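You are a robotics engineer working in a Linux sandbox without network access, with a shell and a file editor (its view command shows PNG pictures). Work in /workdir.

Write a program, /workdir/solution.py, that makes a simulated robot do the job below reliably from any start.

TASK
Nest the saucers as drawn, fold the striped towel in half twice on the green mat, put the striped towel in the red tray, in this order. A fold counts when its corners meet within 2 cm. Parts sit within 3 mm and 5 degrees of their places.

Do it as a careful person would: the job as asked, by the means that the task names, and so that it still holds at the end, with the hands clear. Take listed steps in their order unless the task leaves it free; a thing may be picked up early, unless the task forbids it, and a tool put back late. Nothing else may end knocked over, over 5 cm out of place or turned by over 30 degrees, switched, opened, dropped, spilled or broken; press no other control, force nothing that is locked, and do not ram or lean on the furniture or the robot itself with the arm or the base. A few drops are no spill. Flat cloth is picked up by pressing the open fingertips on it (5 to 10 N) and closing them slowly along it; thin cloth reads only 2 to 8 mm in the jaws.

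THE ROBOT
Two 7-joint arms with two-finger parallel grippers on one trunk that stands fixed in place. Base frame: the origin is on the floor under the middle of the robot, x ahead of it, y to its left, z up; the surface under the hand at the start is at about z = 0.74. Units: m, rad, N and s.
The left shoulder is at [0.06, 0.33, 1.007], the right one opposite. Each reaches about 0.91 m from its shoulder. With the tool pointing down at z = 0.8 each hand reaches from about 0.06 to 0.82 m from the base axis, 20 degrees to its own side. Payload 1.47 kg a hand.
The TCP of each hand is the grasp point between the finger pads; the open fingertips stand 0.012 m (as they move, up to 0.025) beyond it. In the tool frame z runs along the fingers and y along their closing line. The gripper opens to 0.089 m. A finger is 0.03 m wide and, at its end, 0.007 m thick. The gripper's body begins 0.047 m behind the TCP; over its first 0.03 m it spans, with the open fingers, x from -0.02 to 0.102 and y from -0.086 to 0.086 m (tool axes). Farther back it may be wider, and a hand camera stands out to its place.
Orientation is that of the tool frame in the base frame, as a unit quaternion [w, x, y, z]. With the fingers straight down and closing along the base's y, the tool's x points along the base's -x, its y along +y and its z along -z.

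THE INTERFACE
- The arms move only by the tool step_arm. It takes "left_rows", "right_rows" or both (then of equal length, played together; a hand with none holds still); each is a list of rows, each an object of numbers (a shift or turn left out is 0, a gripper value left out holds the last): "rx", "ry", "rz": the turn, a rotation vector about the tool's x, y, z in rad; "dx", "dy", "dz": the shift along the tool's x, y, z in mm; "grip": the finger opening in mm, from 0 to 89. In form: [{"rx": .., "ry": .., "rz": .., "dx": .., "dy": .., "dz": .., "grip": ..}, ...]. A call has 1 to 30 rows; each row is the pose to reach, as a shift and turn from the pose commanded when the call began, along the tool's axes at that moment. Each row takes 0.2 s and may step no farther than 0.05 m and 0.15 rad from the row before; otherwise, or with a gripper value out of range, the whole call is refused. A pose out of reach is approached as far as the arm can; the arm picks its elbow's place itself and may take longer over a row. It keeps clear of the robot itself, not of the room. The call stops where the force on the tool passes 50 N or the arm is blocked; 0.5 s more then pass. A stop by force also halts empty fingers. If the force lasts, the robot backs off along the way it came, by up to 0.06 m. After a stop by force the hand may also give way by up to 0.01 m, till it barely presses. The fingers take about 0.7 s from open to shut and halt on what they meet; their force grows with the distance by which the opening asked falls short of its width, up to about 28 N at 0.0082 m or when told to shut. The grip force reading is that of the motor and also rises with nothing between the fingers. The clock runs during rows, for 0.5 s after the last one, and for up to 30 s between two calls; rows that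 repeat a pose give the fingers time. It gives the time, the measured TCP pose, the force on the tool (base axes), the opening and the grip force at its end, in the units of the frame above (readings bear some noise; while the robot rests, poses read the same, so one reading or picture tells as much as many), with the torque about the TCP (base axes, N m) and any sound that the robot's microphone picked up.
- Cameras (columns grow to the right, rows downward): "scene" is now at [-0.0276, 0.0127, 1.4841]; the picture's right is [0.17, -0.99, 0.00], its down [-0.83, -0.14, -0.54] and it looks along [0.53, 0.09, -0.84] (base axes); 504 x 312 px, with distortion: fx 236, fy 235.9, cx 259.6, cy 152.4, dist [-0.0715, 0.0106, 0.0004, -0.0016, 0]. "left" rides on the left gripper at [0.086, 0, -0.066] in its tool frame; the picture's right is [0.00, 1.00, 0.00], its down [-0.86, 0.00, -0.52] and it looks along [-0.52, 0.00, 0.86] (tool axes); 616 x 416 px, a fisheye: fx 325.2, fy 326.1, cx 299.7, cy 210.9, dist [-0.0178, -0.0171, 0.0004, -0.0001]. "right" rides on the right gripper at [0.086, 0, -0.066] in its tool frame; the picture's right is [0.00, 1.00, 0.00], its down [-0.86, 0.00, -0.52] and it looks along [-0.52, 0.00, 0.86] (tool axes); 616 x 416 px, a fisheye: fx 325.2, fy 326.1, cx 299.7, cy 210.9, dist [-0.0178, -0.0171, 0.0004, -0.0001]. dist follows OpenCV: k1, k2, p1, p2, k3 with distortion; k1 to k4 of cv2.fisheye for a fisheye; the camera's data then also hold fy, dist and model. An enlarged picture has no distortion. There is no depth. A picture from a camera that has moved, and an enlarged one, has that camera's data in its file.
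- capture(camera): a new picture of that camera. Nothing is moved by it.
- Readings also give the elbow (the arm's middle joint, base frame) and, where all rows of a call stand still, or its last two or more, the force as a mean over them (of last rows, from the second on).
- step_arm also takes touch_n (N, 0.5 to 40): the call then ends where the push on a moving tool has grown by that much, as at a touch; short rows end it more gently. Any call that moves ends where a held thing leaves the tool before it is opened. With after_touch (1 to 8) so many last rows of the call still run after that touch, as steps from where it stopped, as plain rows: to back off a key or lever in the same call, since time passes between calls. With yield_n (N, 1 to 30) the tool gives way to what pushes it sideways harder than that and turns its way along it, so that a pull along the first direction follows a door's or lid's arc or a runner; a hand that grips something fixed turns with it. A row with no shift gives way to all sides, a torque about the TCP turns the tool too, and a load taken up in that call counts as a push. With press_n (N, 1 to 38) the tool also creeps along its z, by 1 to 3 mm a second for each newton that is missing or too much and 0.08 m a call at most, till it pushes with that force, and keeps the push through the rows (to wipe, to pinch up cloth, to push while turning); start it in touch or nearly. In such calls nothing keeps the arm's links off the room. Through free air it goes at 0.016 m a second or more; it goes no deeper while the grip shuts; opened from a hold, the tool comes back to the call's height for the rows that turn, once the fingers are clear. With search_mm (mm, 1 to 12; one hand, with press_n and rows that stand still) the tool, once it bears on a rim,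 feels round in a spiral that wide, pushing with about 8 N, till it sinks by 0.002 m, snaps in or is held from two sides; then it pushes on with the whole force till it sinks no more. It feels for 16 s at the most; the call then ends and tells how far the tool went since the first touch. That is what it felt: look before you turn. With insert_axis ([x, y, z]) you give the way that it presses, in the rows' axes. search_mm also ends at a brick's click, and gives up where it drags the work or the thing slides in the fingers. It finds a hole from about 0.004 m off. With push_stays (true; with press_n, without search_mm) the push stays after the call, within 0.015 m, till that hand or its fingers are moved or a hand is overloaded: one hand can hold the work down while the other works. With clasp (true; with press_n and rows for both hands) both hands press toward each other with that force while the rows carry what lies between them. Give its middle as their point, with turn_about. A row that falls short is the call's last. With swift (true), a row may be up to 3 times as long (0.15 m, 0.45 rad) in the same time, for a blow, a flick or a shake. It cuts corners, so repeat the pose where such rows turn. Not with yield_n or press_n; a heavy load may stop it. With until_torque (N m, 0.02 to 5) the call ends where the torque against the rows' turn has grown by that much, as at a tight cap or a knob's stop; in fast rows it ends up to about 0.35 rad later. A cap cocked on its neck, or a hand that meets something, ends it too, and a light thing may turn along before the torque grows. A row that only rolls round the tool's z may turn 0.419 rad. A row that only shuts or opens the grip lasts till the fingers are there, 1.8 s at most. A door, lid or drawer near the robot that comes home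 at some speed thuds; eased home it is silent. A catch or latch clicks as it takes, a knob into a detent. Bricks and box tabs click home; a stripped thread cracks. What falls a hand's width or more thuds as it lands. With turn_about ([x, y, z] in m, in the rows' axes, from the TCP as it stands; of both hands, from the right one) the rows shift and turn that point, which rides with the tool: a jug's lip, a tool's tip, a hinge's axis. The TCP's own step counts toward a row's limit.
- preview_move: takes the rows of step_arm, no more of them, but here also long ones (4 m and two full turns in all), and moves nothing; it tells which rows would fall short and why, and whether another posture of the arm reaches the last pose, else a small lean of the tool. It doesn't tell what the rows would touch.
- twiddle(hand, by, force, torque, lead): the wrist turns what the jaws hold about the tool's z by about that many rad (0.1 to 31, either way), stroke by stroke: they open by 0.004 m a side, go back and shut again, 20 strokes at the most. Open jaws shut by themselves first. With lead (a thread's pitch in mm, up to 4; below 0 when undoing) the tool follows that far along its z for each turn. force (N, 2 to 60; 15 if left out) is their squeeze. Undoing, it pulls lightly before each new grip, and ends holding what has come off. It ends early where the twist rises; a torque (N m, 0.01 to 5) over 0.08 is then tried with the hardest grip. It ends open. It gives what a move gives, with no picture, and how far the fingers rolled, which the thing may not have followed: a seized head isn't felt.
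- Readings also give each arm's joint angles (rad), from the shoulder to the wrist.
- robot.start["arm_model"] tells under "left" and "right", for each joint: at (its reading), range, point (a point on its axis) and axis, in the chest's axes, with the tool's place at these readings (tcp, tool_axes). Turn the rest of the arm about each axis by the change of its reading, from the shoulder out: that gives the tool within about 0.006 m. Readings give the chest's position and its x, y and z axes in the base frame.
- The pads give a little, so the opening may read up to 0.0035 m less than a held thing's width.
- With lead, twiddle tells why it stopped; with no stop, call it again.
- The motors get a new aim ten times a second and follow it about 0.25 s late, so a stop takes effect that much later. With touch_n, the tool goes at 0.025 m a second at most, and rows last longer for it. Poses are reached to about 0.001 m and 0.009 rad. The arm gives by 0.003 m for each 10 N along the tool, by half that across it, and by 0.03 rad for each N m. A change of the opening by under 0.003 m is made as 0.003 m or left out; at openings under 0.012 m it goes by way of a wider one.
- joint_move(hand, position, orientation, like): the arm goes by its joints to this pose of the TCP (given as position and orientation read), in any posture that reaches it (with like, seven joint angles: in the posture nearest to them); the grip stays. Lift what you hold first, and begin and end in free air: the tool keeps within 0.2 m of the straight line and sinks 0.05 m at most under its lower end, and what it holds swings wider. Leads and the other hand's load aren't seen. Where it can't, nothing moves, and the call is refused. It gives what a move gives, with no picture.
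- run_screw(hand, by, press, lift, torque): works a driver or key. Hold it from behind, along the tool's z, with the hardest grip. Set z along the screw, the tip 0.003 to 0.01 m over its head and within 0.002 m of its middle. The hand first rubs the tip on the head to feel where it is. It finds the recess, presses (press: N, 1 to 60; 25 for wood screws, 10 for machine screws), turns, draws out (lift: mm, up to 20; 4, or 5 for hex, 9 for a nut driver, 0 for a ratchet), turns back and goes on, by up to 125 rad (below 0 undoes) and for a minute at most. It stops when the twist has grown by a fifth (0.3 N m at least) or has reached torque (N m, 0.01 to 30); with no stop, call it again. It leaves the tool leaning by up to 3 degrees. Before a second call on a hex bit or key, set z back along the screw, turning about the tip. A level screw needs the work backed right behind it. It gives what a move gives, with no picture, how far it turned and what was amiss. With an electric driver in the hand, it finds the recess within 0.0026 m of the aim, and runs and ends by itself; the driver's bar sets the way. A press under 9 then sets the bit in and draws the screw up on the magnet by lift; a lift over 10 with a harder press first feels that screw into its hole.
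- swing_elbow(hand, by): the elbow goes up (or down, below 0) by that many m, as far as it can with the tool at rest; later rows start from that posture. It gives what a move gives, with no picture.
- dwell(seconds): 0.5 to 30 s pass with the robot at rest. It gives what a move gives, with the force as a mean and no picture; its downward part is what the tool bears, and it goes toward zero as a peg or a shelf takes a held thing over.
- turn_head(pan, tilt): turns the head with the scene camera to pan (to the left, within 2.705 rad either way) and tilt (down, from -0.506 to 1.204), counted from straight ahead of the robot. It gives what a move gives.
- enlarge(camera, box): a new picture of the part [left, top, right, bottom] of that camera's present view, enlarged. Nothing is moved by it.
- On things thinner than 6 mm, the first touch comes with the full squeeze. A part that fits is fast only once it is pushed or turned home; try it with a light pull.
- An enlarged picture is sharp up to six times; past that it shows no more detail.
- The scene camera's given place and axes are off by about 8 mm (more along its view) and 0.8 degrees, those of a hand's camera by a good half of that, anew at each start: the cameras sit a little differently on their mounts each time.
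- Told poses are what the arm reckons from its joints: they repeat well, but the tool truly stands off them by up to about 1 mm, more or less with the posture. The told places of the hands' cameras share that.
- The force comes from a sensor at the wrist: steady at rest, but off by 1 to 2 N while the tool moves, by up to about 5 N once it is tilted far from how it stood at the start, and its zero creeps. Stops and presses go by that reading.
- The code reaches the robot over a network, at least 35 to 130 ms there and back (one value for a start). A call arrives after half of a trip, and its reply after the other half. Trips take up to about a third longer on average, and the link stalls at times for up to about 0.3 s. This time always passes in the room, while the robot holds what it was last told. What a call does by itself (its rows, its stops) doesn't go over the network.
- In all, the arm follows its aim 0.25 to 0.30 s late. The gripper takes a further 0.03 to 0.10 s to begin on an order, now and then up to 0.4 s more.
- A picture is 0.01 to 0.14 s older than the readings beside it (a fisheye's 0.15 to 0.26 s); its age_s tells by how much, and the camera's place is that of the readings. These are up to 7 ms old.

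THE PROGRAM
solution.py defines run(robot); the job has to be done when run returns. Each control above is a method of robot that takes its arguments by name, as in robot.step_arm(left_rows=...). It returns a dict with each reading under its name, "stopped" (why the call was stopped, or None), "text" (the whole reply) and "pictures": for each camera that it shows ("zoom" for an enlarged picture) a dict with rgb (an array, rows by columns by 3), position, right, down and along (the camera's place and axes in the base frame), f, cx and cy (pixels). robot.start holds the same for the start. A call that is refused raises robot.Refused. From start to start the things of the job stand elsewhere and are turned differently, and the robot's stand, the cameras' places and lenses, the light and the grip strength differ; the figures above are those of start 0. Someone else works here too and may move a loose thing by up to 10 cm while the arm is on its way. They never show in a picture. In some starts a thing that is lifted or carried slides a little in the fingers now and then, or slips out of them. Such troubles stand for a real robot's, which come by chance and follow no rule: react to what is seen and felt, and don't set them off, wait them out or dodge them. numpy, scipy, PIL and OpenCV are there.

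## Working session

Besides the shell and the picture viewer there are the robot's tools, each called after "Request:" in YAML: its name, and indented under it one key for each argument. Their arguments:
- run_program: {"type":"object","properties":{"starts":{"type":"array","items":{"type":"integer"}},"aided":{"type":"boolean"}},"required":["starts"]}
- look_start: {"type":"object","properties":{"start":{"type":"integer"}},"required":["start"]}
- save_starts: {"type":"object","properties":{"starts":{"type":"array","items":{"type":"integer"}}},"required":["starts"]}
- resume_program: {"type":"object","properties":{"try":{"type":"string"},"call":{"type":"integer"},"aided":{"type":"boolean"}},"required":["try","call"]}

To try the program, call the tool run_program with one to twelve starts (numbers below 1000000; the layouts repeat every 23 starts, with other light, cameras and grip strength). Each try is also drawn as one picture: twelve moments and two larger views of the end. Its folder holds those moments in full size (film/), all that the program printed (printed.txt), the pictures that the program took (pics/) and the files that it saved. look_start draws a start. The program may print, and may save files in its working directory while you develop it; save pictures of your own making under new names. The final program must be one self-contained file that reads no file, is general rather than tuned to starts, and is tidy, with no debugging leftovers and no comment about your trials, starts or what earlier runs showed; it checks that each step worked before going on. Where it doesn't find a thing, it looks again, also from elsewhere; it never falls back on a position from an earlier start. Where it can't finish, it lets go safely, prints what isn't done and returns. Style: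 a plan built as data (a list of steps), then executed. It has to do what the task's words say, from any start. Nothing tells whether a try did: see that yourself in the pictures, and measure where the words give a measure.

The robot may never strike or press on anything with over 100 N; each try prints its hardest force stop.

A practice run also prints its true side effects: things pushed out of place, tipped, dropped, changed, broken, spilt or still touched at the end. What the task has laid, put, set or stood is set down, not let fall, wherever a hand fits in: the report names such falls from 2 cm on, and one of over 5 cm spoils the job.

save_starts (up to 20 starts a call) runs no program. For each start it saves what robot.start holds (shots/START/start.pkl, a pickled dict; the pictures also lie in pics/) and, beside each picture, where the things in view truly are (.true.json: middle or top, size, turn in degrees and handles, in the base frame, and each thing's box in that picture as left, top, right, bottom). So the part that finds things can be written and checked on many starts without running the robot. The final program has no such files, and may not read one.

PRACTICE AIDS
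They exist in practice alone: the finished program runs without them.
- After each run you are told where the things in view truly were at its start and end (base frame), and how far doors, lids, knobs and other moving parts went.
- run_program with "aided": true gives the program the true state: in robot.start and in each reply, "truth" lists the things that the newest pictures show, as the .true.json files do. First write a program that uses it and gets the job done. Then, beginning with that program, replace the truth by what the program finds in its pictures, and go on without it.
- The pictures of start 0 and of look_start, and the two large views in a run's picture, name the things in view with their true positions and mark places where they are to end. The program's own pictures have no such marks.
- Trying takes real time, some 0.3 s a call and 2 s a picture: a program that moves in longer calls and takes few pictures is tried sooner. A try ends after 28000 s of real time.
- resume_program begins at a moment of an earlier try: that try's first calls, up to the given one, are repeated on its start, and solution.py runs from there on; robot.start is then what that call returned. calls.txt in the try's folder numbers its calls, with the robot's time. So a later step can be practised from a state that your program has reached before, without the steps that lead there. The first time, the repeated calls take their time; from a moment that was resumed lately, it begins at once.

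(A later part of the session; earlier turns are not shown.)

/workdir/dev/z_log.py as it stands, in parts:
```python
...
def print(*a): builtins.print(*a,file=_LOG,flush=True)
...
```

Request:
run_program:
  starts: [1012,1013,1014,1015,1016,1017]

```text
start 1012: the program ran to its end; ended at 511 s after 325 calls; force stops 0; side effects: none; picture: runs/203_start1012/film.png
truly, at the start (base frame, m): blue mixing saucer middle [0.33, -0.353, 0.755], turned -90.0 degrees; green mixing saucer middle [0.511, -0.228, 0.755], turned 159.0 degrees; yellow mixing saucer middle [0.411, -0.187, 0.752], turned 33.0 degrees; orange mixing saucer middle [0.51, -0.415, 0.753], turned 113.0 degrees; red mixing saucer middle [0.425, -0.304, 0.755], turned 93.0 degrees; saucer lid middle [0.313, -0.211, 0.76], turned 103.0 degrees; striped towel middle [0.398, 0.346, 0.742], its own corners [[0.582, 0.52, 0.745], [0.302, 0.575, 0.715], [0.216, 0.176, 0.722], [0.503, 0.115, 0.744]], 100% lying open; green mat top [0.475, 0.05, 0.74], turned -90.0 degrees; linen tray top [0.675, 0.425, 0.744], turned -90.0 degrees; saucer board middle [0.475, -0.305, 0.743], turned -90.0 degrees; saucer stand middle [0.605, -0.257, 0.753], turned -90.0 degrees; red tray middle [0.675, 0.425, 0.752], turned -90.0 degrees
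truly, at the end (base frame, m): blue mixing saucer middle [0.605, -0.257, 0.764], turned 3.0 degrees; green mixing saucer middle [0.606, -0.257, 0.778], turned 124.0 degrees; yellow mixing saucer middle [0.606, -0.257, 0.791], turned 9.0 degrees; orange mixing saucer middle [0.605, -0.257, 0.805], turned 113.0 degrees; red mixing saucer middle [0.606, -0.257, 0.818], turned 93.0 degrees; saucer lid middle [0.605, -0.257, 0.835], turned 104.0 degrees; striped towel middle [0.663, 0.396, 0.749], its own corners [[0.56, 0.325, 0.745], [0.567, 0.329, 0.75], [0.563, 0.324, 0.748], [0.56, 0.329, 0.747]], 26% lying open; green mat top [0.475, 0.05, 0.74], turned -90.0 degrees; linen tray top [0.675, 0.425, 0.744], turned -90.0 degrees; saucer board middle [0.475, -0.305, 0.743], turned -90.0 degrees; red tray middle [0.675, 0.425, 0.752], turned -90.0 degrees; saucer stand middle [0.605, -0.257, 0.753], turned -90.0 degrees
truly, parts that move: light switch rocker turns from -7 (shut) to 7 (open) degrees: 7 at the start, 7 to 7 on the way, 7 at the end
nest the yellow part: the yellow part is not in the fingers
nest the lid part: the lid part is not in the fingers
Done.

start 1013: the program ran to its end; ended at 537 s after 341 calls; force stops 0; side effects: none; picture: runs/203_start1013/film.png
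truly, at the start (base frame, m): blue mixing saucer middle [0.231, -0.316, 0.753], turned -13.0 degrees; green mixing saucer middle [0.455, -0.285, 0.755], turned 105.0 degrees; yellow mixing saucer middle [0.34, -0.238, 0.755], turned 95.0 degrees; orange mixing saucer middle [0.46, -0.416, 0.753], turned -90.0 degrees; red mixing saucer middle [0.369, -0.353, 0.755], turned -90.0 degrees; saucer lid middle [0.236, -0.207, 0.76], turned 65.0 degrees; striped towel middle [0.358, 0.366, 0.742], its own corners [[0.52, 0.555, 0.735], [0.222, 0.567, 0.712], [0.204, 0.164, 0.742], [0.504, 0.158, 0.744]], 98% lying open; green mat top [0.425, 0.05, 0.74], turned -90.0 degrees; linen tray top [0.625, 0.425, 0.744], turned -90.0 degrees; saucer stand middle [0.555, -0.257, 0.753], turned -90.0 degrees; saucer board middle [0.425, -0.305, 0.743], turned -90.0 degrees; red tray middle [0.625, 0.425, 0.752], turned -90.0 degrees
truly, at the end (base frame, m): blue mixing saucer middle [0.553, -0.256, 0.764], turned -14.0 degrees; green mixing saucer middle [0.554, -0.256, 0.778], turned 40.0 degrees; yellow mixing saucer middle [0.555, -0.255, 0.791], turned 96.0 degrees; orange mixing saucer middle [0.555, -0.256, 0.805], turned 57.0 degrees; red mixing saucer middle [0.555, -0.257, 0.818], turned -90.0 degrees; saucer lid middle [0.554, -0.257, 0.835], turned 61.0 degrees; striped towel middle [0.613, 0.398, 0.749], its own corners [[0.519, 0.322, 0.745], [0.524, 0.322, 0.751], [0.519, 0.322, 0.749], [0.518, 0.321, 0.747]], 26% lying open; green mat top [0.425, 0.05, 0.74], turned -90.0 degrees; linen tray top [0.625, 0.424, 0.744], turned -90.0 degrees; saucer board middle [0.425, -0.305, 0.743], turned -90.0 degrees; red tray middle [0.625, 0.424, 0.752], turned -90.0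 degrees; saucer stand middle [0.554, -0.256, 0.753], turned -90.0 degrees
nest the orange part: the orange part is not in the fingers
Done.

start 1014: the program ran to its end; ended at 498 s after 325 calls; force stops 0; side effects: none; picture: runs/203_start1014/film.png
truly, at the start (base frame, m): blue mixing saucer middle [0.295, -0.347, 0.755], turned -71.0 degrees; green mixing saucer middle [0.503, -0.18, 0.755], turned 83.0 degrees; yellow mixing saucer middle [0.405, -0.156, 0.755], turned 110.0 degrees; orange mixing saucer middle [0.593, -0.335, 0.755], turned 157.0 degrees; red mixing saucer middle [0.43, -0.354, 0.755], turned -104.0 degrees; saucer lid middle [0.279, -0.161, 0.759], turned 6.0 degrees; striped towel middle [0.371, 0.467, 0.732], its own corners [[0.49, 0.613, 0.635], [0.198, 0.625, 0.682], [0.258, 0.246, 0.742], [0.553, 0.295, 0.744]], 86% lying open; green mat top [0.475, 0.1, 0.74], turned -90.0 degrees; linen tray top [0.675, 0.475, 0.744], turned -90.0 degrees; saucer board middle [0.475, -0.255, 0.743], turned -90.0 degrees; saucer stand middle [0.605, -0.207, 0.753], turned -90.0 degrees; red tray middle [0.675, 0.475, 0.752], turned -90.0 degrees
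truly, at the end (base frame, m): blue mixing saucer middle [0.605, -0.207, 0.764], turned 21.0 degrees; green mixing saucer middle [0.605, -0.208, 0.778], turned 50.0 degrees; yellow mixing saucer middle [0.605, -0.207, 0.791], turned 110.0 degrees; orange mixing saucer middle [0.605, -0.207, 0.805], turned -71.0 degrees; red mixing saucer middle [0.604, -0.207, 0.818], turned -103.0 degrees; saucer lid middle [0.604, -0.208, 0.835], turned 6.0 degrees; striped towel middle [0.665, 0.446, 0.749], its own corners [[0.573, 0.374, 0.745], [0.565, 0.379, 0.753], [0.565, 0.374, 0.748], [0.563, 0.377, 0.747]], 26% lying open; green mat top [0.475, 0.1, 0.74], turned -90.0 degrees; linen tray top [0.675, 0.475, 0.744], turned -90.0 degrees; saucer board middle [0.475, -0.255, 0.743], turned -90.0 degrees; red tray middle [0.675, 0.475, 0.752], turned -90.0 degrees; saucer stand middle [0.605, -0.207, 0.753], turned -90.0 degrees
Done.

start 1015: the program ran to its end; ended at 500 s after 314 calls; force stops 0; side effects: none; picture: runs/203_start1015/film.png
truly, at the start (base frame, m): blue mixing saucer middle [0.3, -0.351, 0.755], turned 125.0 degrees; green mixing saucer middle [0.606, -0.316, 0.755], turned -108.0 degrees; yellow mixing saucer middle [0.419, -0.207, 0.755], turned -90.0 degrees; orange mixing saucer middle [0.49, -0.197, 0.755], turned -89.0 degrees; red mixing saucer middle [0.416, -0.346, 0.755], turned -111.0 degrees; saucer lid middle [0.307, -0.236, 0.76], turned 150.0 degrees; striped towel middle [0.372, 0.39, 0.738], its own corners [[0.458, 0.635, 0.721], [0.232, 0.556, 0.672], [0.285, 0.15, 0.742], [0.573, 0.234, 0.744]], 98% lying open; green mat top [0.475, 0.1, 0.74], turned -90.0 degrees; linen tray top [0.675, 0.475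, 0.744], turned -90.0 degrees; saucer board middle [0.475, -0.255, 0.743], turned -90.0 degrees; saucer stand middle [0.605, -0.207, 0.753], turned -90.0 degrees
truly, at the end (base frame, m): blue mixing saucer middle [0.603, -0.207, 0.764], turned -144.0 degrees; green mixing saucer middle [0.602, -0.207, 0.778], turned 30.0 degrees; yellow mixing saucer middle [0.603, -0.207, 0.791], turned -102.0 degrees; orange mixing saucer middle [0.604, -0.206, 0.805], turned -127.0 degrees; red mixing saucer middle [0.604, -0.207, 0.818], turned -107.0 degrees; saucer lid middle [0.604, -0.208, 0.835], turned -143.0 degrees; striped towel middle [0.661, 0.443, 0.749], its own corners [[0.56, 0.37, 0.745], [0.568, 0.376, 0.75], [0.566, 0.37, 0.748], [0.558, 0.371, 0.747]], 26% lying open; green mat top [0.475, 0.1, 0.74], turned -90.0 degrees; linen tray top [0.674, 0.473, 0.744], turned -89.0 degrees; saucer board middle [0.475, -0.255, 0.743], turned -90.0 degrees; red tray middle [0.674, 0.473, 0.752], turned -89.0 degrees; saucer stand middle [0.604, -0.207, 0.753], turned -90.0 degrees
nest the yellow part: the yellow part is not in the fingers
Done.

start 1016: the program ran to its end; ended at 477 s after 297 calls; force stops 0; side effects: none; picture: runs/203_start1016/film.png
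truly, at the start (base frame, m): blue mixing saucer middle [0.278, -0.543, 0.755], turned -3.0 degrees; green mixing saucer middle [0.46, -0.39, 0.755], turned -10.0 degrees; yellow mixing saucer middle [0.412, -0.256, 0.749], turned -52.0 degrees; orange mixing saucer middle [0.494, -0.551, 0.755], turned 114.0 degrees; red mixing saucer middle [0.369, -0.503, 0.755], turned -90.0 degrees; saucer lid middle [0.276, -0.365, 0.76], turned 95.0 degrees; striped towel middle [0.365, 0.197, 0.743], its own corners [[0.535, 0.393, 0.765], [0.246, 0.419, 0.723], [0.197, 0.007, 0.742], [0.495, -0.021, 0.744]], 100% lying open; green mat top [0.425, -0.1, 0.74], turned -90.0 degrees; linen tray top [0.625, 0.275, 0.744], turned -90.0 degrees; saucer stand middle [0.555, -0.407, 0.753], turned -90.0 degrees; saucer board middle [0.425, -0.455, 0.743], turned -90.0 degrees; red tray middle [0.625, 0.275, 0.752], turned -90.0 degrees
truly, at the end (base frame, m): blue mixing saucer middle [0.556, -0.407, 0.764], turned -4.0 degrees; green mixing saucer middle [0.556, -0.407, 0.778], turned -52.0 degrees; yellow mixing saucer middle [0.555, -0.407, 0.791], turned -51.0 degrees; orange mixing saucer middle [0.556, -0.406, 0.805], turned 132.0 degrees; red mixing saucer middle [0.555, -0.407, 0.818], turned -86.0 degrees; saucer lid middle [0.555, -0.406, 0.835], turned -169.0 degrees; striped towel middle [0.612, 0.244, 0.75], its own corners [[0.512, 0.175, 0.745], [0.511, 0.179, 0.75], [0.512, 0.174, 0.748], [0.51, 0.177, 0.747]], 26% lying open; green mat top [0.425, -0.1, 0.74], turned -90.0 degrees; linen tray top [0.625, 0.275, 0.744], turned -90.0 degrees; saucer board middle [0.425, -0.455, 0.743], turned -90.0 degrees; saucer stand middle [0.555, -0.407, 0.753], turned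 -90.0 degrees; red tray middle [0.625, 0.275, 0.752], turned -90.0 degrees
Done.

start 1017: the program ran to its end; ended at 456 s after 293 calls; force stops 0; side effects: none; picture: runs/203_start1017/film.png
truly, at the start (base frame, m): blue mixing saucer middle [0.244, -0.486, 0.755], turned -126.0 degrees; green mixing saucer middle [0.446, -0.399, 0.755], turned -91.0 degrees; yellow mixing saucer middle [0.409, -0.213, 0.749], turned 50.0 degrees; orange mixing saucer middle [0.533, -0.465, 0.755], turned -19.0 degrees; red mixing saucer middle [0.362, -0.432, 0.755], turned -54.0 degrees; saucer lid middle [0.31, -0.323, 0.76], turned -115.0 degrees; striped towel middle [0.332, 0.236, 0.74], its own corners [[0.539, 0.38, 0.745], [0.272, 0.475, 0.714], [0.173, 0.095, 0.673], [0.4, -0.01, 0.744]], 97% lying open; green mat top [0.425, -0.05, 0.74], turned -90.0 degrees; linen tray top [0.625, 0.325, 0.744], turned -90.0 degrees; saucer stand middle [0.555, -0.357, 0.753], turned -90.0 degrees; saucer board middle [0.425, -0.405, 0.743], turned -90.0 degrees; red tray middle [0.625, 0.325, 0.752], turned -90.0 degrees
truly, at the end (base frame, m): blue mixing saucer middle [0.554, -0.356, 0.764], turned 6.0 degrees; green mixing saucer middle [0.555, -0.356, 0.778], turned -137.0 degrees; yellow mixing saucer middle [0.556, -0.356, 0.791], turned 50.0 degrees; orange mixing saucer middle [0.557, -0.356, 0.805], turned 122.0 degrees; red mixing saucer middle [0.555, -0.356, 0.818], turned -57.0 degrees; saucer lid middle [0.555, -0.357, 0.835], turned -28.0 degrees; striped towel middle [0.612, 0.292, 0.749], its own corners [[0.509, 0.22, 0.745], [0.514, 0.224, 0.75], [0.516, 0.22, 0.748], [0.51, 0.22, 0.747]], 26% lying open; green mat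 top [0.425, -0.05, 0.74], turned -90.0 degrees; linen tray top [0.624, 0.323, 0.744], turned -89.0 degrees; saucer board middle [0.425, -0.405, 0.743], turned -90.0 degrees; saucer stand middle [0.555, -0.357, 0.753], turned -90.0 degrees; red tray middle [0.624, 0.323, 0.752], turned -89.0 degrees
truly, parts that move: light switch rocker turns from -7 (shut) to 7 (open) degrees: 7 at the start, 7 to 7 on the way, 7 at the end
nest the green part: the green part is not between the fingers
Done.
```

```bash
cd /workdir; cat > /tmp/score.py <<'E'
import sys,re,itertools,numpy as np,glob
for d in sys.argv[1:]:
    txt=''
    for f in glob.glob(d+'/*.txt'): 
        t=open(f).read()
        if 'truly, at the end' in t: txt=t;break
    if not txt: print(d,'no report',glob.glob(d+'/*'));continue
    l=[x for x in txt.splitlines() if x.startswith('truly, at the end')][0]
    c=np.array(eval(re.search(r'own corners (\[\[.*?\]\])',l).group(1)))
    mx=max(np.linalg.norm(a-b) for a,b in itertools.combinations(c,2))
    st=np.array(eval(re.search(r'saucer stand middle (\[.*?\])',l).group(1)))
    offs=[np.hypot(*(np.array(eval(m))-st)[:2]) for m in re.findall(r'(?:mixing saucer|saucer lid) middle (\[.*?\])',l)]
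    print(d,'corners %.1f'%(mx*1000),'stack',np.round(np.array(offs)*1000,1))
E
python3 /tmp/score.py runs/203_*; ls runs/203_start1012
```

```text
runs/203_start1012 no report ['runs/203_start1012/film', 'runs/203_start1012/calls.txt', 'runs/203_start1012/solution.py', 'runs/203_start1012/printed.txt', 'runs/203_start1012/pics', 'runs/203_start1012/film.png']
runs/203_start1013 no report ['runs/203_start1013/film', 'runs/203_start1013/calls.txt', 'runs/203_start1013/solution.py', 'runs/203_start1013/printed.txt', 'runs/203_start1013/pics', 'runs/203_start1013/film.png']
runs/203_start1014 no report ['runs/203_start1014/film', 'runs/203_start1014/calls.txt', 'runs/203_start1014/solution.py', 'runs/203_start1014/printed.txt', 'runs/203_start1014/pics', 'runs/203_start1014/film.png']
runs/203_start1015 no report ['runs/203_start1015/film', 'runs/203_start1015/calls.txt', 'runs/203_start1015/solution.py', 'runs/203_start1015/printed.txt', 'runs/203_start1015/pics', 'runs/203_start1015/film.png']
runs/203_start1016 no report ['runs/203_start1016/film', 'runs/203_start1016/calls.txt', 'runs/203_start1016/solution.py', 'runs/203_start1016/printed.txt', 'runs/203_start1016/pics', 'runs/203_start1016/film.png']
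runs/203_start1017 no report ['runs/203_start1017/film', 'runs/203_start1017/calls.txt', 'runs/203_start1017/solution.py', 'runs/203_start1017/printed.txt', 'runs/203_start1017/pics', 'runs/203_start1017/film.png']
calls.txt
film
film.png
pics
printed.txt
solution.py
```

View /workdir/runs/203_start1012/film.png

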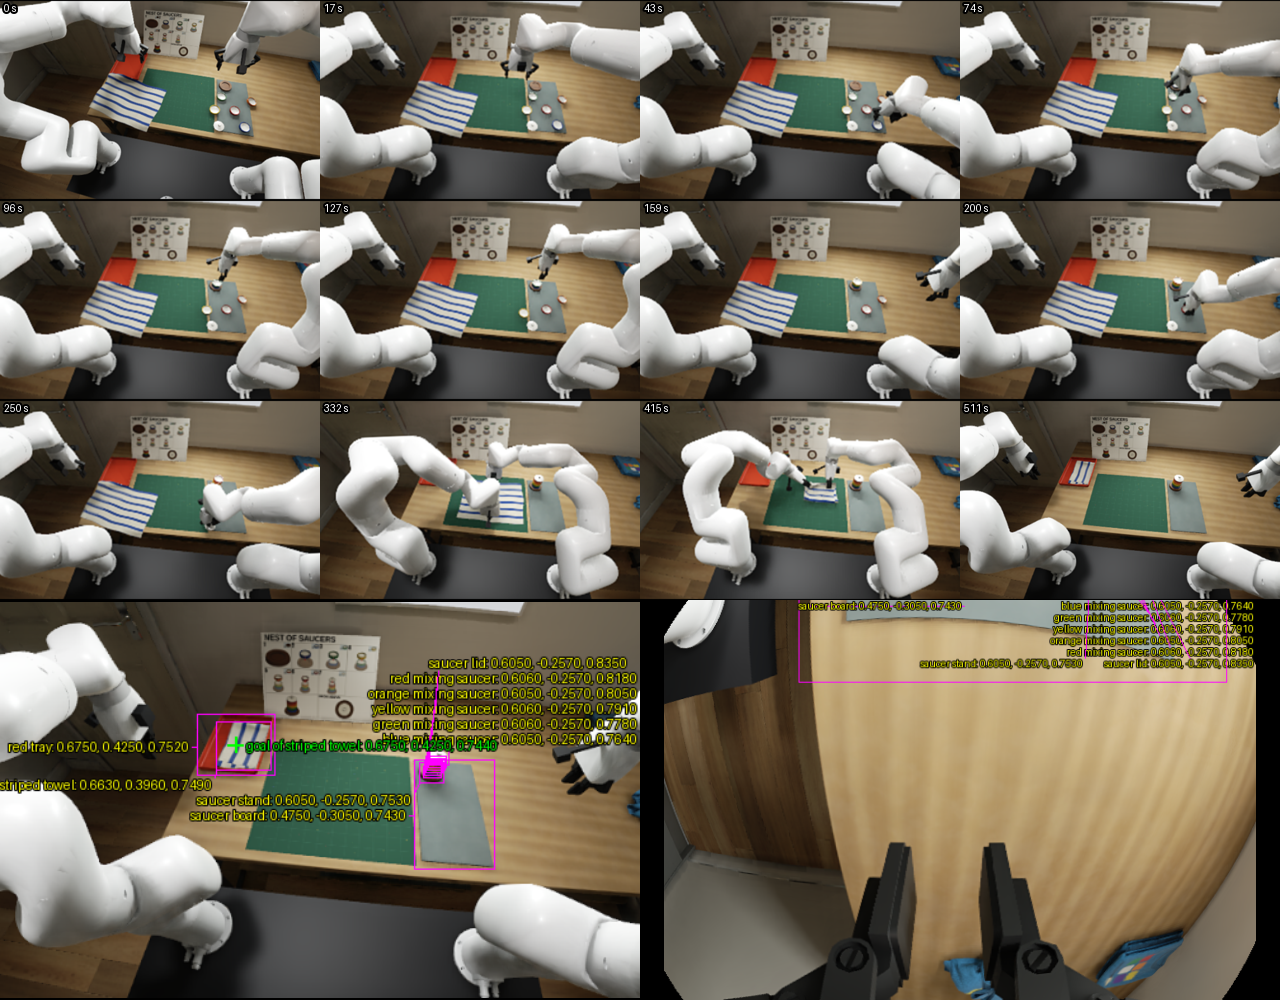

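```bash
cd /workdir; head -c 1500 runs/203_start1012/calls.txt; echo; for s in 1012 1013 1015 1017; do echo == $s; grep -n -i -E "stopped|thud|sound|left the|leaves" runs/203_start$s/calls.txt | cut -c1-260 | head -30; done; cat runs/203_start1012/printed.txt
```

```text
1 3.3 s joint_move
2 6.5 s joint_move
3 7.7 s turn_head
4 7.8 s capture
5 9.0 s turn_head
6 9.2 s capture
7 9.3 s enlarge
8 12.8 s step_arm
9 13.9 s dwell
10 14.0 s capture
11 17.3 s step_arm
12 18.4 s dwell
13 18.5 s capture
14 23.4 s step_arm
15 24.5 s step_arm
16 25.6 s dwell
17 25.7 s capture
18 28.5 s step_arm
19 29.6 s dwell
20 29.7 s capture
21 33.1 s step_arm
22 33.2 s enlarge
23 37.2 s step_arm
24 38.3 s dwell
25 38.4 s capture
26 42.1 s step_arm
27 43.3 s dwell
28 43.4 s capture
29 44.7 s step_arm
30 46.6 s step_arm
31 47.7 s dwell
32 47.8 s capture
33 49.3 s step_arm
34 50.6 s step_arm
35 54.2 s step_arm
36 55.4 s dwell
37 55.5 s capture
38 57.3 s step_arm
39 58.1 s step_arm
40 60.3 s step_arm
41 61.9 s step_arm
42 63.1 s step_arm
43 64.6 s step_arm
44 65.7 s dwell
45 65.8 s capture
46 66.9 s step_arm
47 70.1 s step_arm
48 70.2 s enlarge
49 74.5 s step_arm
50 75.6 s dwell
51 75.7 s capture
52 77.0 s step_arm
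53 78.9 s step_arm
54 80.0 s dwell
55 80.1 s capture
56 81.6 s step_arm
57 83.0 s step_arm
58 85.1 s step_arm
59 86.2 s dwell
60 86.4 s capture
61 88.2 s step_arm
62 89.1 s step_arm
63 91.0 s step_arm
64 92.6 s step_arm
65 93.8 s step_arm
66 95.3 s step_arm
67 96.4 s dwell
68 96.5 s capture
69 97.6 s step_arm
70 100.8 s step_arm
71 100.9 s enlarge
72 105.3 s step_arm
73 106.5 s dwell
74 106.6 s capture
75 107.9 s step_arm
76 109.7 s step_arm
77 110.9 s dwell
78 111.0 s capture
79 112.8 s step_arm
80 114.4 s step_arm
81 115.9 s step_arm
82 117.0 s dwell
83 117.1
== 1012
== 1013
== 1015
== 1017
nest the yellow part: the yellow part is not in the fingers
nest the lid part: the lid part is not in the fingers
Done.
```

```bash
cd /workdir; ls runs/203_start1012/pics | grep png | head -60 | tr '\n' ' '; echo; sed -n 70,110p runs/203_start1012/calls.txt | tr '\n' ';'; cat mont.py | head -20
```

```text
000_left.png 000_right.png 000_scene.png 005_scene.png 007_scene.png 008_zoom.png 011_right.png 015_right.png 020_right.png 024_right.png 026_zoom.png 030_right.png 034_right.png 038_right.png 045_right.png 054_right.png 058_zoom.png 062_right.png 067_right.png 073_right.png 083_right.png 086_zoom.png 090_right.png 094_right.png 101_right.png 106_zoom.png 110_right.png 113_right.png 118_right.png 124_right.png 133_right.png 137_zoom.png 140_right.png 145_right.png 150_right.png 159_right.png 162_zoom.png 165_right.png 169_right.png 175_right.png 184_right.png 186_zoom.png 190_right.png 194_right.png 203_zoom.png 206_right.png 210_right.png 220_right.png 225_right.png 230_right.png 239_right.png 241_zoom.png 244_zoom.png 252_zoom.png 257_zoom.png 260_zoom.png 280_zoom.png 281_zoom.png 285_zoom.png 303_zoom.png 
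70 100.8 s step_arm;71 100.9 s enlarge;72 105.3 s step_arm;73 106.5 s dwell;74 106.6 s capture;75 107.9 s step_arm;76 109.7 s step_arm;77 110.9 s dwell;78 111.0 s capture;79 112.8 s step_arm;80 114.4 s step_arm;81 115.9 s step_arm;82 117.0 s dwell;83 117.1 s capture;84 118.2 s step_arm;85 119.4 s step_arm;86 120.3 s step_arm;87 122.7 s step_arm;88 122.8 s enlarge;89 127.3 s step_arm;90 128.4 s dwell;91 128.6 s capture;92 131.2 s step_arm;93 132.4 s dwell;94 132.5 s capture;95 133.8 s step_arm;96 135.7 s step_arm;97 136.8 s dwell;98 136.9 s capture;99 138.7 s step_arm;100 140.0 s step_arm;101 142.9 s step_arm;102 144.0 s dwell;103 144.1 s capture;104 145.9 s step_arm;105 146.8 s step_arm;106 148.9 s step_arm;107 150.6 s step_arm;108 151.8 s step_arm;109 153.3 s step_arm;110 154.4 s dwell;import sys,cv2,numpy as np
w=int(sys.argv[1]); cols=int(sys.argv[2]); ims=[]
for f in sys.argv[3:]:
    i=cv2.imread(f); h=int(w*416/616); s=min(w/i.shape[1],h/i.shape[0]); i=cv2.resize(i,None,fx=s,fy=s,interpolation=cv2.INTER_AREA); o=np.zeros((h,w,3),np.uint8); o[:i.shape[0],:i.shape[1]]=i[:h,:w]; ims.append(o)
ims+=[ims[0]*0]*(-len(ims)%cols)
cv2.imwrite('v_a.png',np.vstack([np.hstack(ims[i:i+cols]) for i in range(0,len(ims),cols)]))
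```

```bash
cd /workdir/runs/203_start1012/pics; python3 ../../../mont.py 400 3 062_right.png 067_right.png 073_right.png 083_right.png 090_right.png 094_right.png 190_right.png 194_right.png 206_right.png; mv v_a.png /workdir/v_a.png
```

```text
(no output)
```

View /workdir/v_a.png

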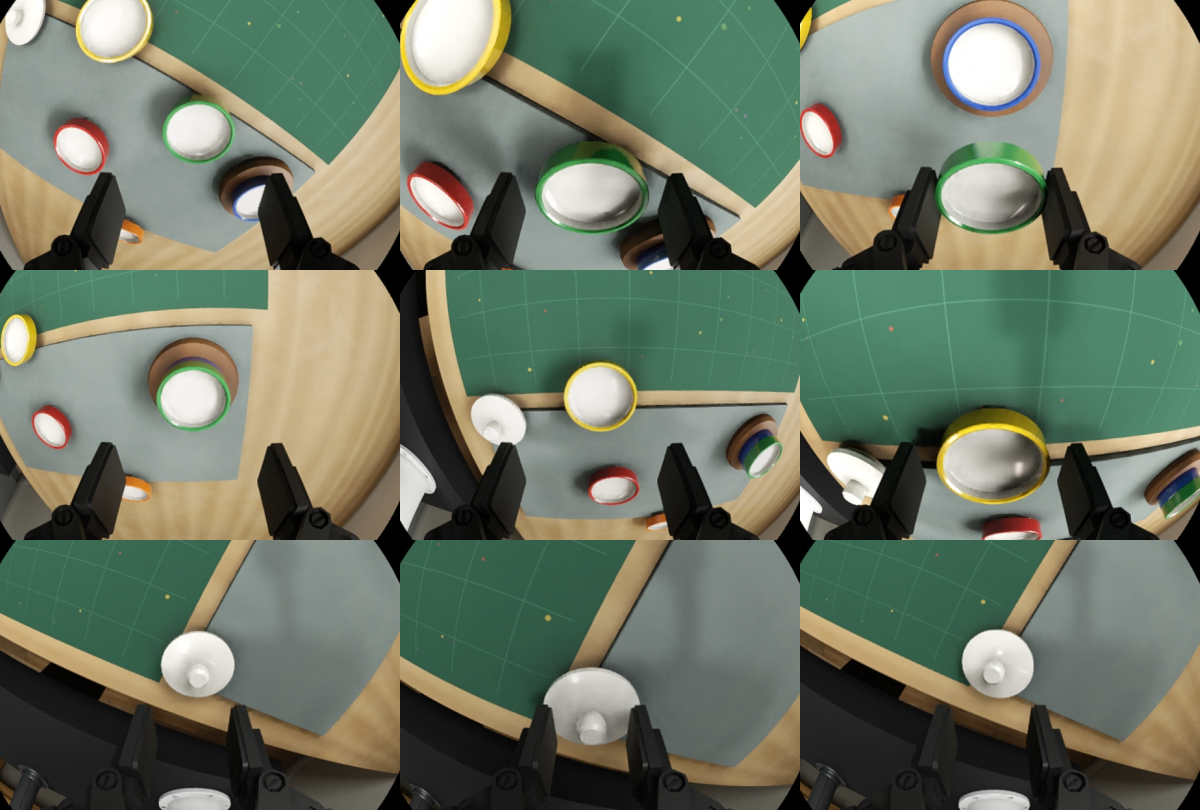

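Request:
run_program:
  starts: [1018,1019,1020,1021,1022,1030]

```text
start 1018: the program ran to its end; ended at 479 s after 300 calls; force stops 0; side effects: none; picture: runs/204_start1018/film.png
truly, at the start (base frame, m): blue mixing saucer middle [0.29, -0.413, 0.753], turned 78.0 degrees; green mixing saucer middle [0.463, -0.311, 0.755], turned -106.0 degrees; yellow mixing saucer middle [0.37, -0.28, 0.755], turned -143.0 degrees; orange mixing saucer middle [0.528, -0.409, 0.754], turned 123.0 degrees; red mixing saucer middle [0.392, -0.403, 0.755], turned 78.0 degrees; saucer lid middle [0.248, -0.294, 0.76], turned 140.0 degrees; striped towel middle [0.306, 0.424, 0.728], its own corners [[0.482, 0.558, 0.664], [0.184, 0.556, 0.632], [0.178, 0.246, 0.684], [0.431, 0.212, 0.744]], 78% lying open; green mat top [0.425, 0.05, 0.74], turned -90.0 degrees; linen tray top [0.625, 0.425, 0.744], turned -90.0 degrees; saucer stand middle [0.555, -0.257, 0.753], turned -90.0 degrees; saucer board middle [0.425, -0.305, 0.743], turned -90.0 degrees; red tray middle [0.625, 0.425, 0.752], turned -90.0 degrees; saucer leaflet middle [0.879, 0.215, 0.873], turned -90.0 degrees
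truly, at the end (base frame, m): blue mixing saucer middle [0.555, -0.258, 0.764], turned -172.0 degrees; green mixing saucer middle [0.555, -0.258, 0.778], turned 88.0 degrees; yellow mixing saucer middle [0.555, -0.257, 0.791], turned -144.0 degrees; orange mixing saucer middle [0.555, -0.257, 0.805], turned 128.0 degrees; red mixing saucer middle [0.555, -0.257, 0.818], turned 78.0 degrees; saucer lid middle [0.555, -0.257, 0.835], turned -143.0 degrees; striped towel middle [0.618, 0.396, 0.749], its own corners [[0.523, 0.324, 0.745], [0.52, 0.329, 0.75], [0.517, 0.324, 0.748], [0.517, 0.324, 0.747]], 27% lying open; green mat top [0.425, 0.05, 0.74], turned -90.0 degrees; linen tray top [0.625, 0.425, 0.744], turned -90.0 degrees; saucer board middle [0.425, -0.305, 0.743], turned -90.0 degrees; red tray middle [0.625, 0.425, 0.752], turned -90.0 degrees; saucer stand middle [0.555, -0.257, 0.753], turned -90.0 degrees
Done.

start 1019: the program ran to its end; ended at 482 s after 298 calls; force stops 0; side effects: none; picture: runs/204_start1019/film.png
truly, at the start (base frame, m): blue mixing saucer middle [0.33, -0.403, 0.755], turned -90.0 degrees; green mixing saucer middle [0.478, -0.27, 0.755], turned 65.0 degrees; yellow mixing saucer middle [0.394, -0.117, 0.749], turned 39.0 degrees; orange mixing saucer middle [0.501, -0.432, 0.755], turned 93.0 degrees; red mixing saucer middle [0.419, -0.403, 0.755], turned -90.0 degrees; saucer lid middle [0.33, -0.307, 0.76], turned -90.0 degrees; striped towel middle [0.386, 0.356, 0.735], its own corners [[0.529, 0.511, 0.661], [0.23, 0.509, 0.677], [0.249, 0.147, 0.742], [0.548, 0.164, 0.744]], 89% lying open; green mat top [0.475, 0.0, 0.74], turned -90.0 degrees; linen tray top [0.675, 0.375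, 0.744], turned -90.0 degrees; red tray middle [0.675, 0.375, 0.752], turned -90.0 degrees; saucer board middle [0.475, -0.355, 0.743], turned -90.0 degrees; saucer stand middle [0.605, -0.307, 0.753], turned -90.0 degrees
truly, at the end (base frame, m): blue mixing saucer middle [0.604, -0.307, 0.764], turned 13.0 degrees; green mixing saucer middle [0.604, -0.307, 0.778], turned 49.0 degrees; yellow mixing saucer middle [0.604, -0.306, 0.791], turned 37.0 degrees; orange mixing saucer middle [0.605, -0.306, 0.805], turned 62.0 degrees; red mixing saucer middle [0.605, -0.307, 0.818], turned -86.0 degrees; saucer lid middle [0.605, -0.308, 0.835], turned -6.0 degrees; striped towel middle [0.661, 0.346, 0.749], its own corners [[0.564, 0.274, 0.745], [0.565, 0.279, 0.75], [0.563, 0.274, 0.748], [0.561, 0.274, 0.747]], 26% lying open; green mat top [0.475, 0.0, 0.74], turned -90.0 degrees; linen tray top [0.675, 0.375, 0.744], turned -90.0 degrees; saucer board middle [0.475, -0.355, 0.743], turned -90.0 degrees; saucer stand middle [0.605, -0.307, 0.753], turned -90.0 degrees; red tray middle [0.675, 0.375, 0.752], turned -90.0 degrees
Done.

start 1020: the program ran to its end; ended at 498 s after 308 calls; force stops 0; side effects: none; picture: runs/204_start1020/film.png
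truly, at the start (base frame, m): blue mixing saucer middle [0.332, -0.445, 0.753], turned -29.0 degrees; green mixing saucer middle [0.563, -0.28, 0.755], turned -175.0 degrees; yellow mixing saucer middle [0.48, -0.24, 0.753], turned 180.0 degrees; orange mixing saucer middle [0.581, -0.447, 0.755], turned -161.0 degrees; red mixing saucer middle [0.473, -0.377, 0.755], turned -176.0 degrees; saucer lid middle [0.331, -0.29, 0.759], turned -99.0 degrees; striped towel middle [0.434, 0.366, 0.733], its own corners [[0.618, 0.511, 0.692], [0.325, 0.506, 0.637], [0.269, 0.19, 0.717], [0.556, 0.15, 0.744]], 85% lying open; green mat top [0.525, 0.0, 0.74], turned -90.0 degrees; linen tray top [0.725, 0.375, 0.744], turned -90.0 degrees; saucer board middle [0.525, -0.355, 0.743], turned -90.0 degrees; saucer stand middle [0.655, -0.307, 0.753], turned -90.0 degrees
truly, at the end (base frame, m): blue mixing saucer middle [0.654, -0.307, 0.764], turned 82.0 degrees; green mixing saucer middle [0.655, -0.306, 0.778], turned 147.0 degrees; yellow mixing saucer middle [0.655, -0.304, 0.791], turned 178.0 degrees; orange mixing saucer middle [0.655, -0.304, 0.805], turned -137.0 degrees; red mixing saucer middle [0.655, -0.305, 0.818], turned -177.0 degrees; saucer lid middle [0.654, -0.306, 0.835], turned -101.0 degrees; striped towel middle [0.713, 0.351, 0.75], its own corners [[0.614, 0.277, 0.745], [0.622, 0.276, 0.75], [0.617, 0.274, 0.748], [0.612, 0.28, 0.748]], 26% lying open; green mat top [0.525, 0.0, 0.74], turned -90.0 degrees; linen tray top [0.725, 0.375, 0.744], turned -90.0 degrees; saucer board middle [0.525, -0.355, 0.743], turned -90.0 degrees; saucer stand middle [0.655, -0.307, 0.753], turned -90.0 degrees; red tray middle [0.725, 0.375, 0.752], turned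 -90.0 degrees
nest the blue part: the blue part is not in the fingers
Done.

start 1021: the program ran to its end; ended at 464 s after 292 calls; force stops 0; side effects: none; picture: runs/204_start1021/film.png
truly, at the start (base frame, m): blue mixing saucer middle [0.3, -0.492, 0.755], turned 109.0 degrees; green mixing saucer middle [0.508, -0.407, 0.755], turned -90.0 degrees; yellow mixing saucer middle [0.422, -0.375, 0.755], turned -93.0 degrees; orange mixing saucer middle [0.5, -0.564, 0.753], turned -112.0 degrees; red mixing saucer middle [0.419, -0.503, 0.755], turned -90.0 degrees; saucer lid middle [0.329, -0.388, 0.76], turned 105.0 degrees; striped towel middle [0.38, 0.195, 0.739], its own corners [[0.461, 0.433, 0.708], [0.231, 0.356, 0.677], [0.301, -0.047, 0.742], [0.586, 0.045, 0.744]], 99% lying open; green mat top [0.475, -0.1, 0.74], turned -90.0 degrees; linen tray top [0.675, 0.275, 0.744], turned -90.0 degrees; red tray middle [0.675, 0.275, 0.752], turned -90.0 degrees; saucer board middle [0.475, -0.455, 0.743], turned -90.0 degrees; saucer stand middle [0.605, -0.407, 0.753], turned -90.0 degrees
truly, at the end (base frame, m): blue mixing saucer middle [0.605, -0.408, 0.764], turned -128.0 degrees; green mixing saucer middle [0.606, -0.407, 0.778], turned 100.0 degrees; yellow mixing saucer middle [0.605, -0.406, 0.791], turned -65.0 degrees; orange mixing saucer middle [0.605, -0.406, 0.805], turned -112.0 degrees; red mixing saucer middle [0.605, -0.407, 0.818], turned -90.0 degrees; saucer lid middle [0.605, -0.407, 0.835], turned -156.0 degrees; striped towel middle [0.666, 0.245, 0.749], its own corners [[0.562, 0.174, 0.745], [0.566, 0.18, 0.75], [0.568, 0.174, 0.748], [0.565, 0.174, 0.747]], 26% lying open; green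 mat top [0.475, -0.1, 0.74], turned -90.0 degrees; linen tray top [0.675, 0.275, 0.744], turned -90.0 degrees; saucer board middle [0.475, -0.455, 0.743], turned -90.0 degrees; saucer stand middle [0.605, -0.407, 0.753], turned -90.0 degrees; red tray middle [0.675, 0.275, 0.752], turned -90.0 degrees
nest the green part: the green part is not between the fingers
Done.

start 1022: the program ran to its end; ended at 465 s after 290 calls; force stops 0; side effects: none; picture: runs/204_start1022/film.png
truly, at the start (base frame, m): blue mixing saucer middle [0.332, -0.37, 0.755], turned 56.0 degrees; green mixing saucer middle [0.51, -0.216, 0.755], turned 124.0 degrees; yellow mixing saucer middle [0.381, -0.18, 0.75], turned 96.0 degrees; orange mixing saucer middle [0.573, -0.393, 0.755], turned -177.0 degrees; red mixing saucer middle [0.47, -0.346, 0.755], turned -69.0 degrees; saucer lid middle [0.286, -0.281, 0.76], turned 21.0 degrees; striped towel middle [0.374, 0.391, 0.737], its own corners [[0.516, 0.565, 0.679], [0.217, 0.563, 0.695], [0.238, 0.178, 0.742], [0.537, 0.197, 0.744]], 93% lying open; green mat top [0.475, 0.05, 0.74], turned -90.0 degrees; linen tray top [0.675, 0.425, 0.744], turned -90.0 degrees; saucer board middle [0.475, -0.305, 0.743], turned -90.0 degrees; saucer stand middle [0.605, -0.257, 0.753], turned -90.0 degrees
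truly, at the end (base frame, m): blue mixing saucer middle [0.608, -0.257, 0.764], turned 151.0 degrees; green mixing saucer middle [0.607, -0.257, 0.778], turned 101.0 degrees; yellow mixing saucer middle [0.607, -0.256, 0.791], turned 96.0 degrees; orange mixing saucer middle [0.606, -0.257, 0.805], turned -74.0 degrees; red mixing saucer middle [0.605, -0.257, 0.818], turned -74.0 degrees; saucer lid middle [0.605, -0.257, 0.835], turned 19.0 degrees; striped towel middle [0.662, 0.395, 0.749], its own corners [[0.561, 0.324, 0.745], [0.562, 0.329, 0.753], [0.563, 0.324, 0.748], [0.562, 0.327, 0.747]], 26% lying open; green mat top [0.475, 0.05, 0.74], turned -90.0 degrees; linen tray top [0.675, 0.425, 0.744], turned -90.0 degrees; saucer board middle [0.475, -0.305, 0.743], turned -90.0 degrees; red tray middle [0.675, 0.425, 0.752], turned -90.0 degrees; saucer stand middle [0.608, -0.257, 0.753], turned -90.0 degrees
Done.

start 1030: the program ran to its end; ended at 483 s after 307 calls; force stops 0; side effects: none; picture: runs/204_start1030/film.png
truly, at the start (base frame, m): blue mixing saucer middle [0.681, -0.308, 0.755], turned -4.0 degrees; green mixing saucer middle [0.431, -0.349, 0.755], turned -90.0 degrees; yellow mixing saucer middle [0.552, -0.143, 0.753], turned 69.0 degrees; orange mixing saucer middle [0.608, -0.303, 0.755], turned -90.0 degrees; red mixing saucer middle [0.521, -0.284, 0.755], turned -11.0 degrees; saucer lid middle [0.41, -0.181, 0.76], turned -141.0 degrees; striped towel middle [0.456, 0.402, 0.738], its own corners [[0.626, 0.605, 0.741], [0.329, 0.624, 0.723], [0.325, 0.209, 0.691], [0.587, 0.184, 0.744]], 95% lying open; green mat top [0.575, 0.1, 0.74], turned -90.0 degrees; linen tray top [0.775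, 0.475, 0.744], turned -90.0 degrees; saucer board middle [0.575, -0.255, 0.743], turned -90.0 degrees; saucer stand middle [0.705, -0.207, 0.753], turned -90.0 degrees
truly, at the end (base frame, m): blue mixing saucer middle [0.705, -0.207, 0.764], turned 140.0 degrees; green mixing saucer middle [0.706, -0.207, 0.778], turned -90.0 degrees; yellow mixing saucer middle [0.706, -0.207, 0.791], turned 70.0 degrees; orange mixing saucer middle [0.706, -0.207, 0.805], turned -136.0 degrees; red mixing saucer middle [0.706, -0.208, 0.818], turned -11.0 degrees; saucer lid middle [0.705, -0.208, 0.835], turned -139.0 degrees; striped towel middle [0.776, 0.442, 0.749], its own corners [[0.686, 0.364, 0.745], [0.684, 0.367, 0.759], [0.692, 0.364, 0.748], [0.684, 0.364, 0.747]], 26% lying open; green mat top [0.575, 0.1, 0.74], turned -90.0 degrees; linen tray top [0.773, 0.467, 0.744], turned -88.0 degrees; saucer board middle [0.575, -0.255, 0.743], turned -90.0 degrees
nest the blue part: the blue part is not between the fingers
nest the lid part: the lid part is not in the fingers
Done.
```

```bash
cd /workdir; cat /tmp/rq.py; cat b.sh; cat lg.sh; ls dev | head -60; cat runs/204_start1020/pics/030_right.json; ls runs/204_start1020/pics | grep png | tr '\n' ' '
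```

```text
import sys,json,glob,os
sys.path.insert(0,'/workdir/dev')
from clean_v2 import *
from PIL import Image
def load(f):
    p=json.load(open(f[:-4]+'.json')); p['rgb']=np.asarray(Image.open(f).convert('RGB')); return p
def body(p): return np.array([p['right'],p['down'],p['along']]).T
def setup(d):
    fs=sorted(glob.glob(d+'/pics/*.png')); fs=[f for f in fs if not os.path.basename(f).startswith('000')]
    sc=[f for f in fs if 'scene' in f]; zo=[f for f in fs if 'zoom' in f]; ri=[f for f in fs if 'right' in f]
    head=load(sc[1]); mat=rough_mat(View('scene',load(sc[0]),body(load(sc[0]))))
    views=[View('scene',load(zo[0]),body(head))]+[View('right',load(f),body(load(f))) for f in ri[:4]]
    mat,mounts=calibrate(views,mat); return mat,mounts,head,zo
if __name__=='__main__':
    d=sys.argv[1]; mat,mounts,head,zo=setup(d)
    print(dict(mat=np.round(mat.centre,4).tolist(),ang=round(float(mat.angle),4),mounts={k:np.round(v,5).tolist() for k,v in mounts.items()}))
    for n in sys.argv[2:]:
        v=View('scene',load(f'{d}/pics/{n}_zoom.png'),body(head),mounts['scene']); t=find_towel(v,mat)
        print(n,np.round(np.array(t)[:,:2]*1000).tolist(),[round(1000*apart(t[i],t[(i+1)%4])) for i in range(4)])
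cd /workdir; (cat src/*.py dev/z_log.py; for f in $2; do cat dev/$f.py; done; echo "DEV=dict($1)") > solution.py; python3 -m py_compile solution.py && python3 -m pyflakes solution.py 2>/dev/null | head
for d in $(ls -d runs/* | tail -${1:-1}); do echo "== $d"; grep -vE "^  [0-9]" $d/log.txt | grep -E "${2:-.}" | cut -c1-240 | tr -s ' '; done
cam.py
clean_v1.py
clean_v2.py
clean_v3.py
e1.py
e10.py
e11.py
e12.py
e13.py
e14.py
e15.py
e16.py
e17.py
e18.py
e19.py
e2.py
e20.py
e21.py
e22.py
e23.py
e24.py
e25.py
e26.py
e27.py
e28.py
e3.py
e30.py
e31.py
e32.py
e33.py
e34.py
e35.py
e36.py
e37.py
e38.py
e39.py
e4.py
e40.py
e41.py
e42.py
e43.py
e44.py
e45.py
e46.py
e47.py
e48.py
e5.py
e6.py
e7.py
e8.py
e9.py
h1.py
h2.py
h3.py
h4.py
lay.py
m10.txt
m11.txt
m16.txt
m2.txt
{"position": [0.6474, -0.2184, 0.9078], "right": [1.0, 0.0032, -0.0013], "down": [0.0034, -0.8557, 0.5176], "along": [0.0005, -0.5176, -0.8557], "f": 325.2, "cx": 299.7, "cy": 210.9, "fy": 326.1, "dist": [-0.0178, -0.0171, 0.0004, -0.0001], "model": "fisheye", "age_s": 0.238}000_left.png 000_right.png 000_scene.png 005_scene.png 007_scene.png 008_zoom.png 011_right.png 015_right.png 020_right.png 024_right.png 026_zoom.png 030_right.png 034_right.png 038_right.png 047_zoom.png 051_right.png 055_right.png 059_right.png 066_right.png 076_right.png 079_zoom.png 083_right.png 086_right.png 091_right.png 097_right.png 107_right.png 110_zoom.png 114_right.png 118_right.png 124_right.png 134_right.png 137_zoom.png 141_right.png 145_right.png 151_right.png 160_right.png 162_zoom.png 165_right.png 170_right.png 175_right.png 184_right.png 187_zoom.png 190_right.png 194_right.png 205_right.png 209_right.png 214_right.png 223_right.png 225_zoom.png 229_zoom.png 238_zoom.png 241_zoom.png 244_zoom.png 264_zoom.png 265_zoom.png 268_zoom.png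 287_zoom.png 297_zoom.png 298_zoom.png 299_zoom.png 302_zoom.png 311_zoom.png 312_zoom.png 315_zoom.png 329_zoom.png 330_zoom.png 331_zoom.png 332_zoom.png 351_zoom.png 352_zoom.png 
```

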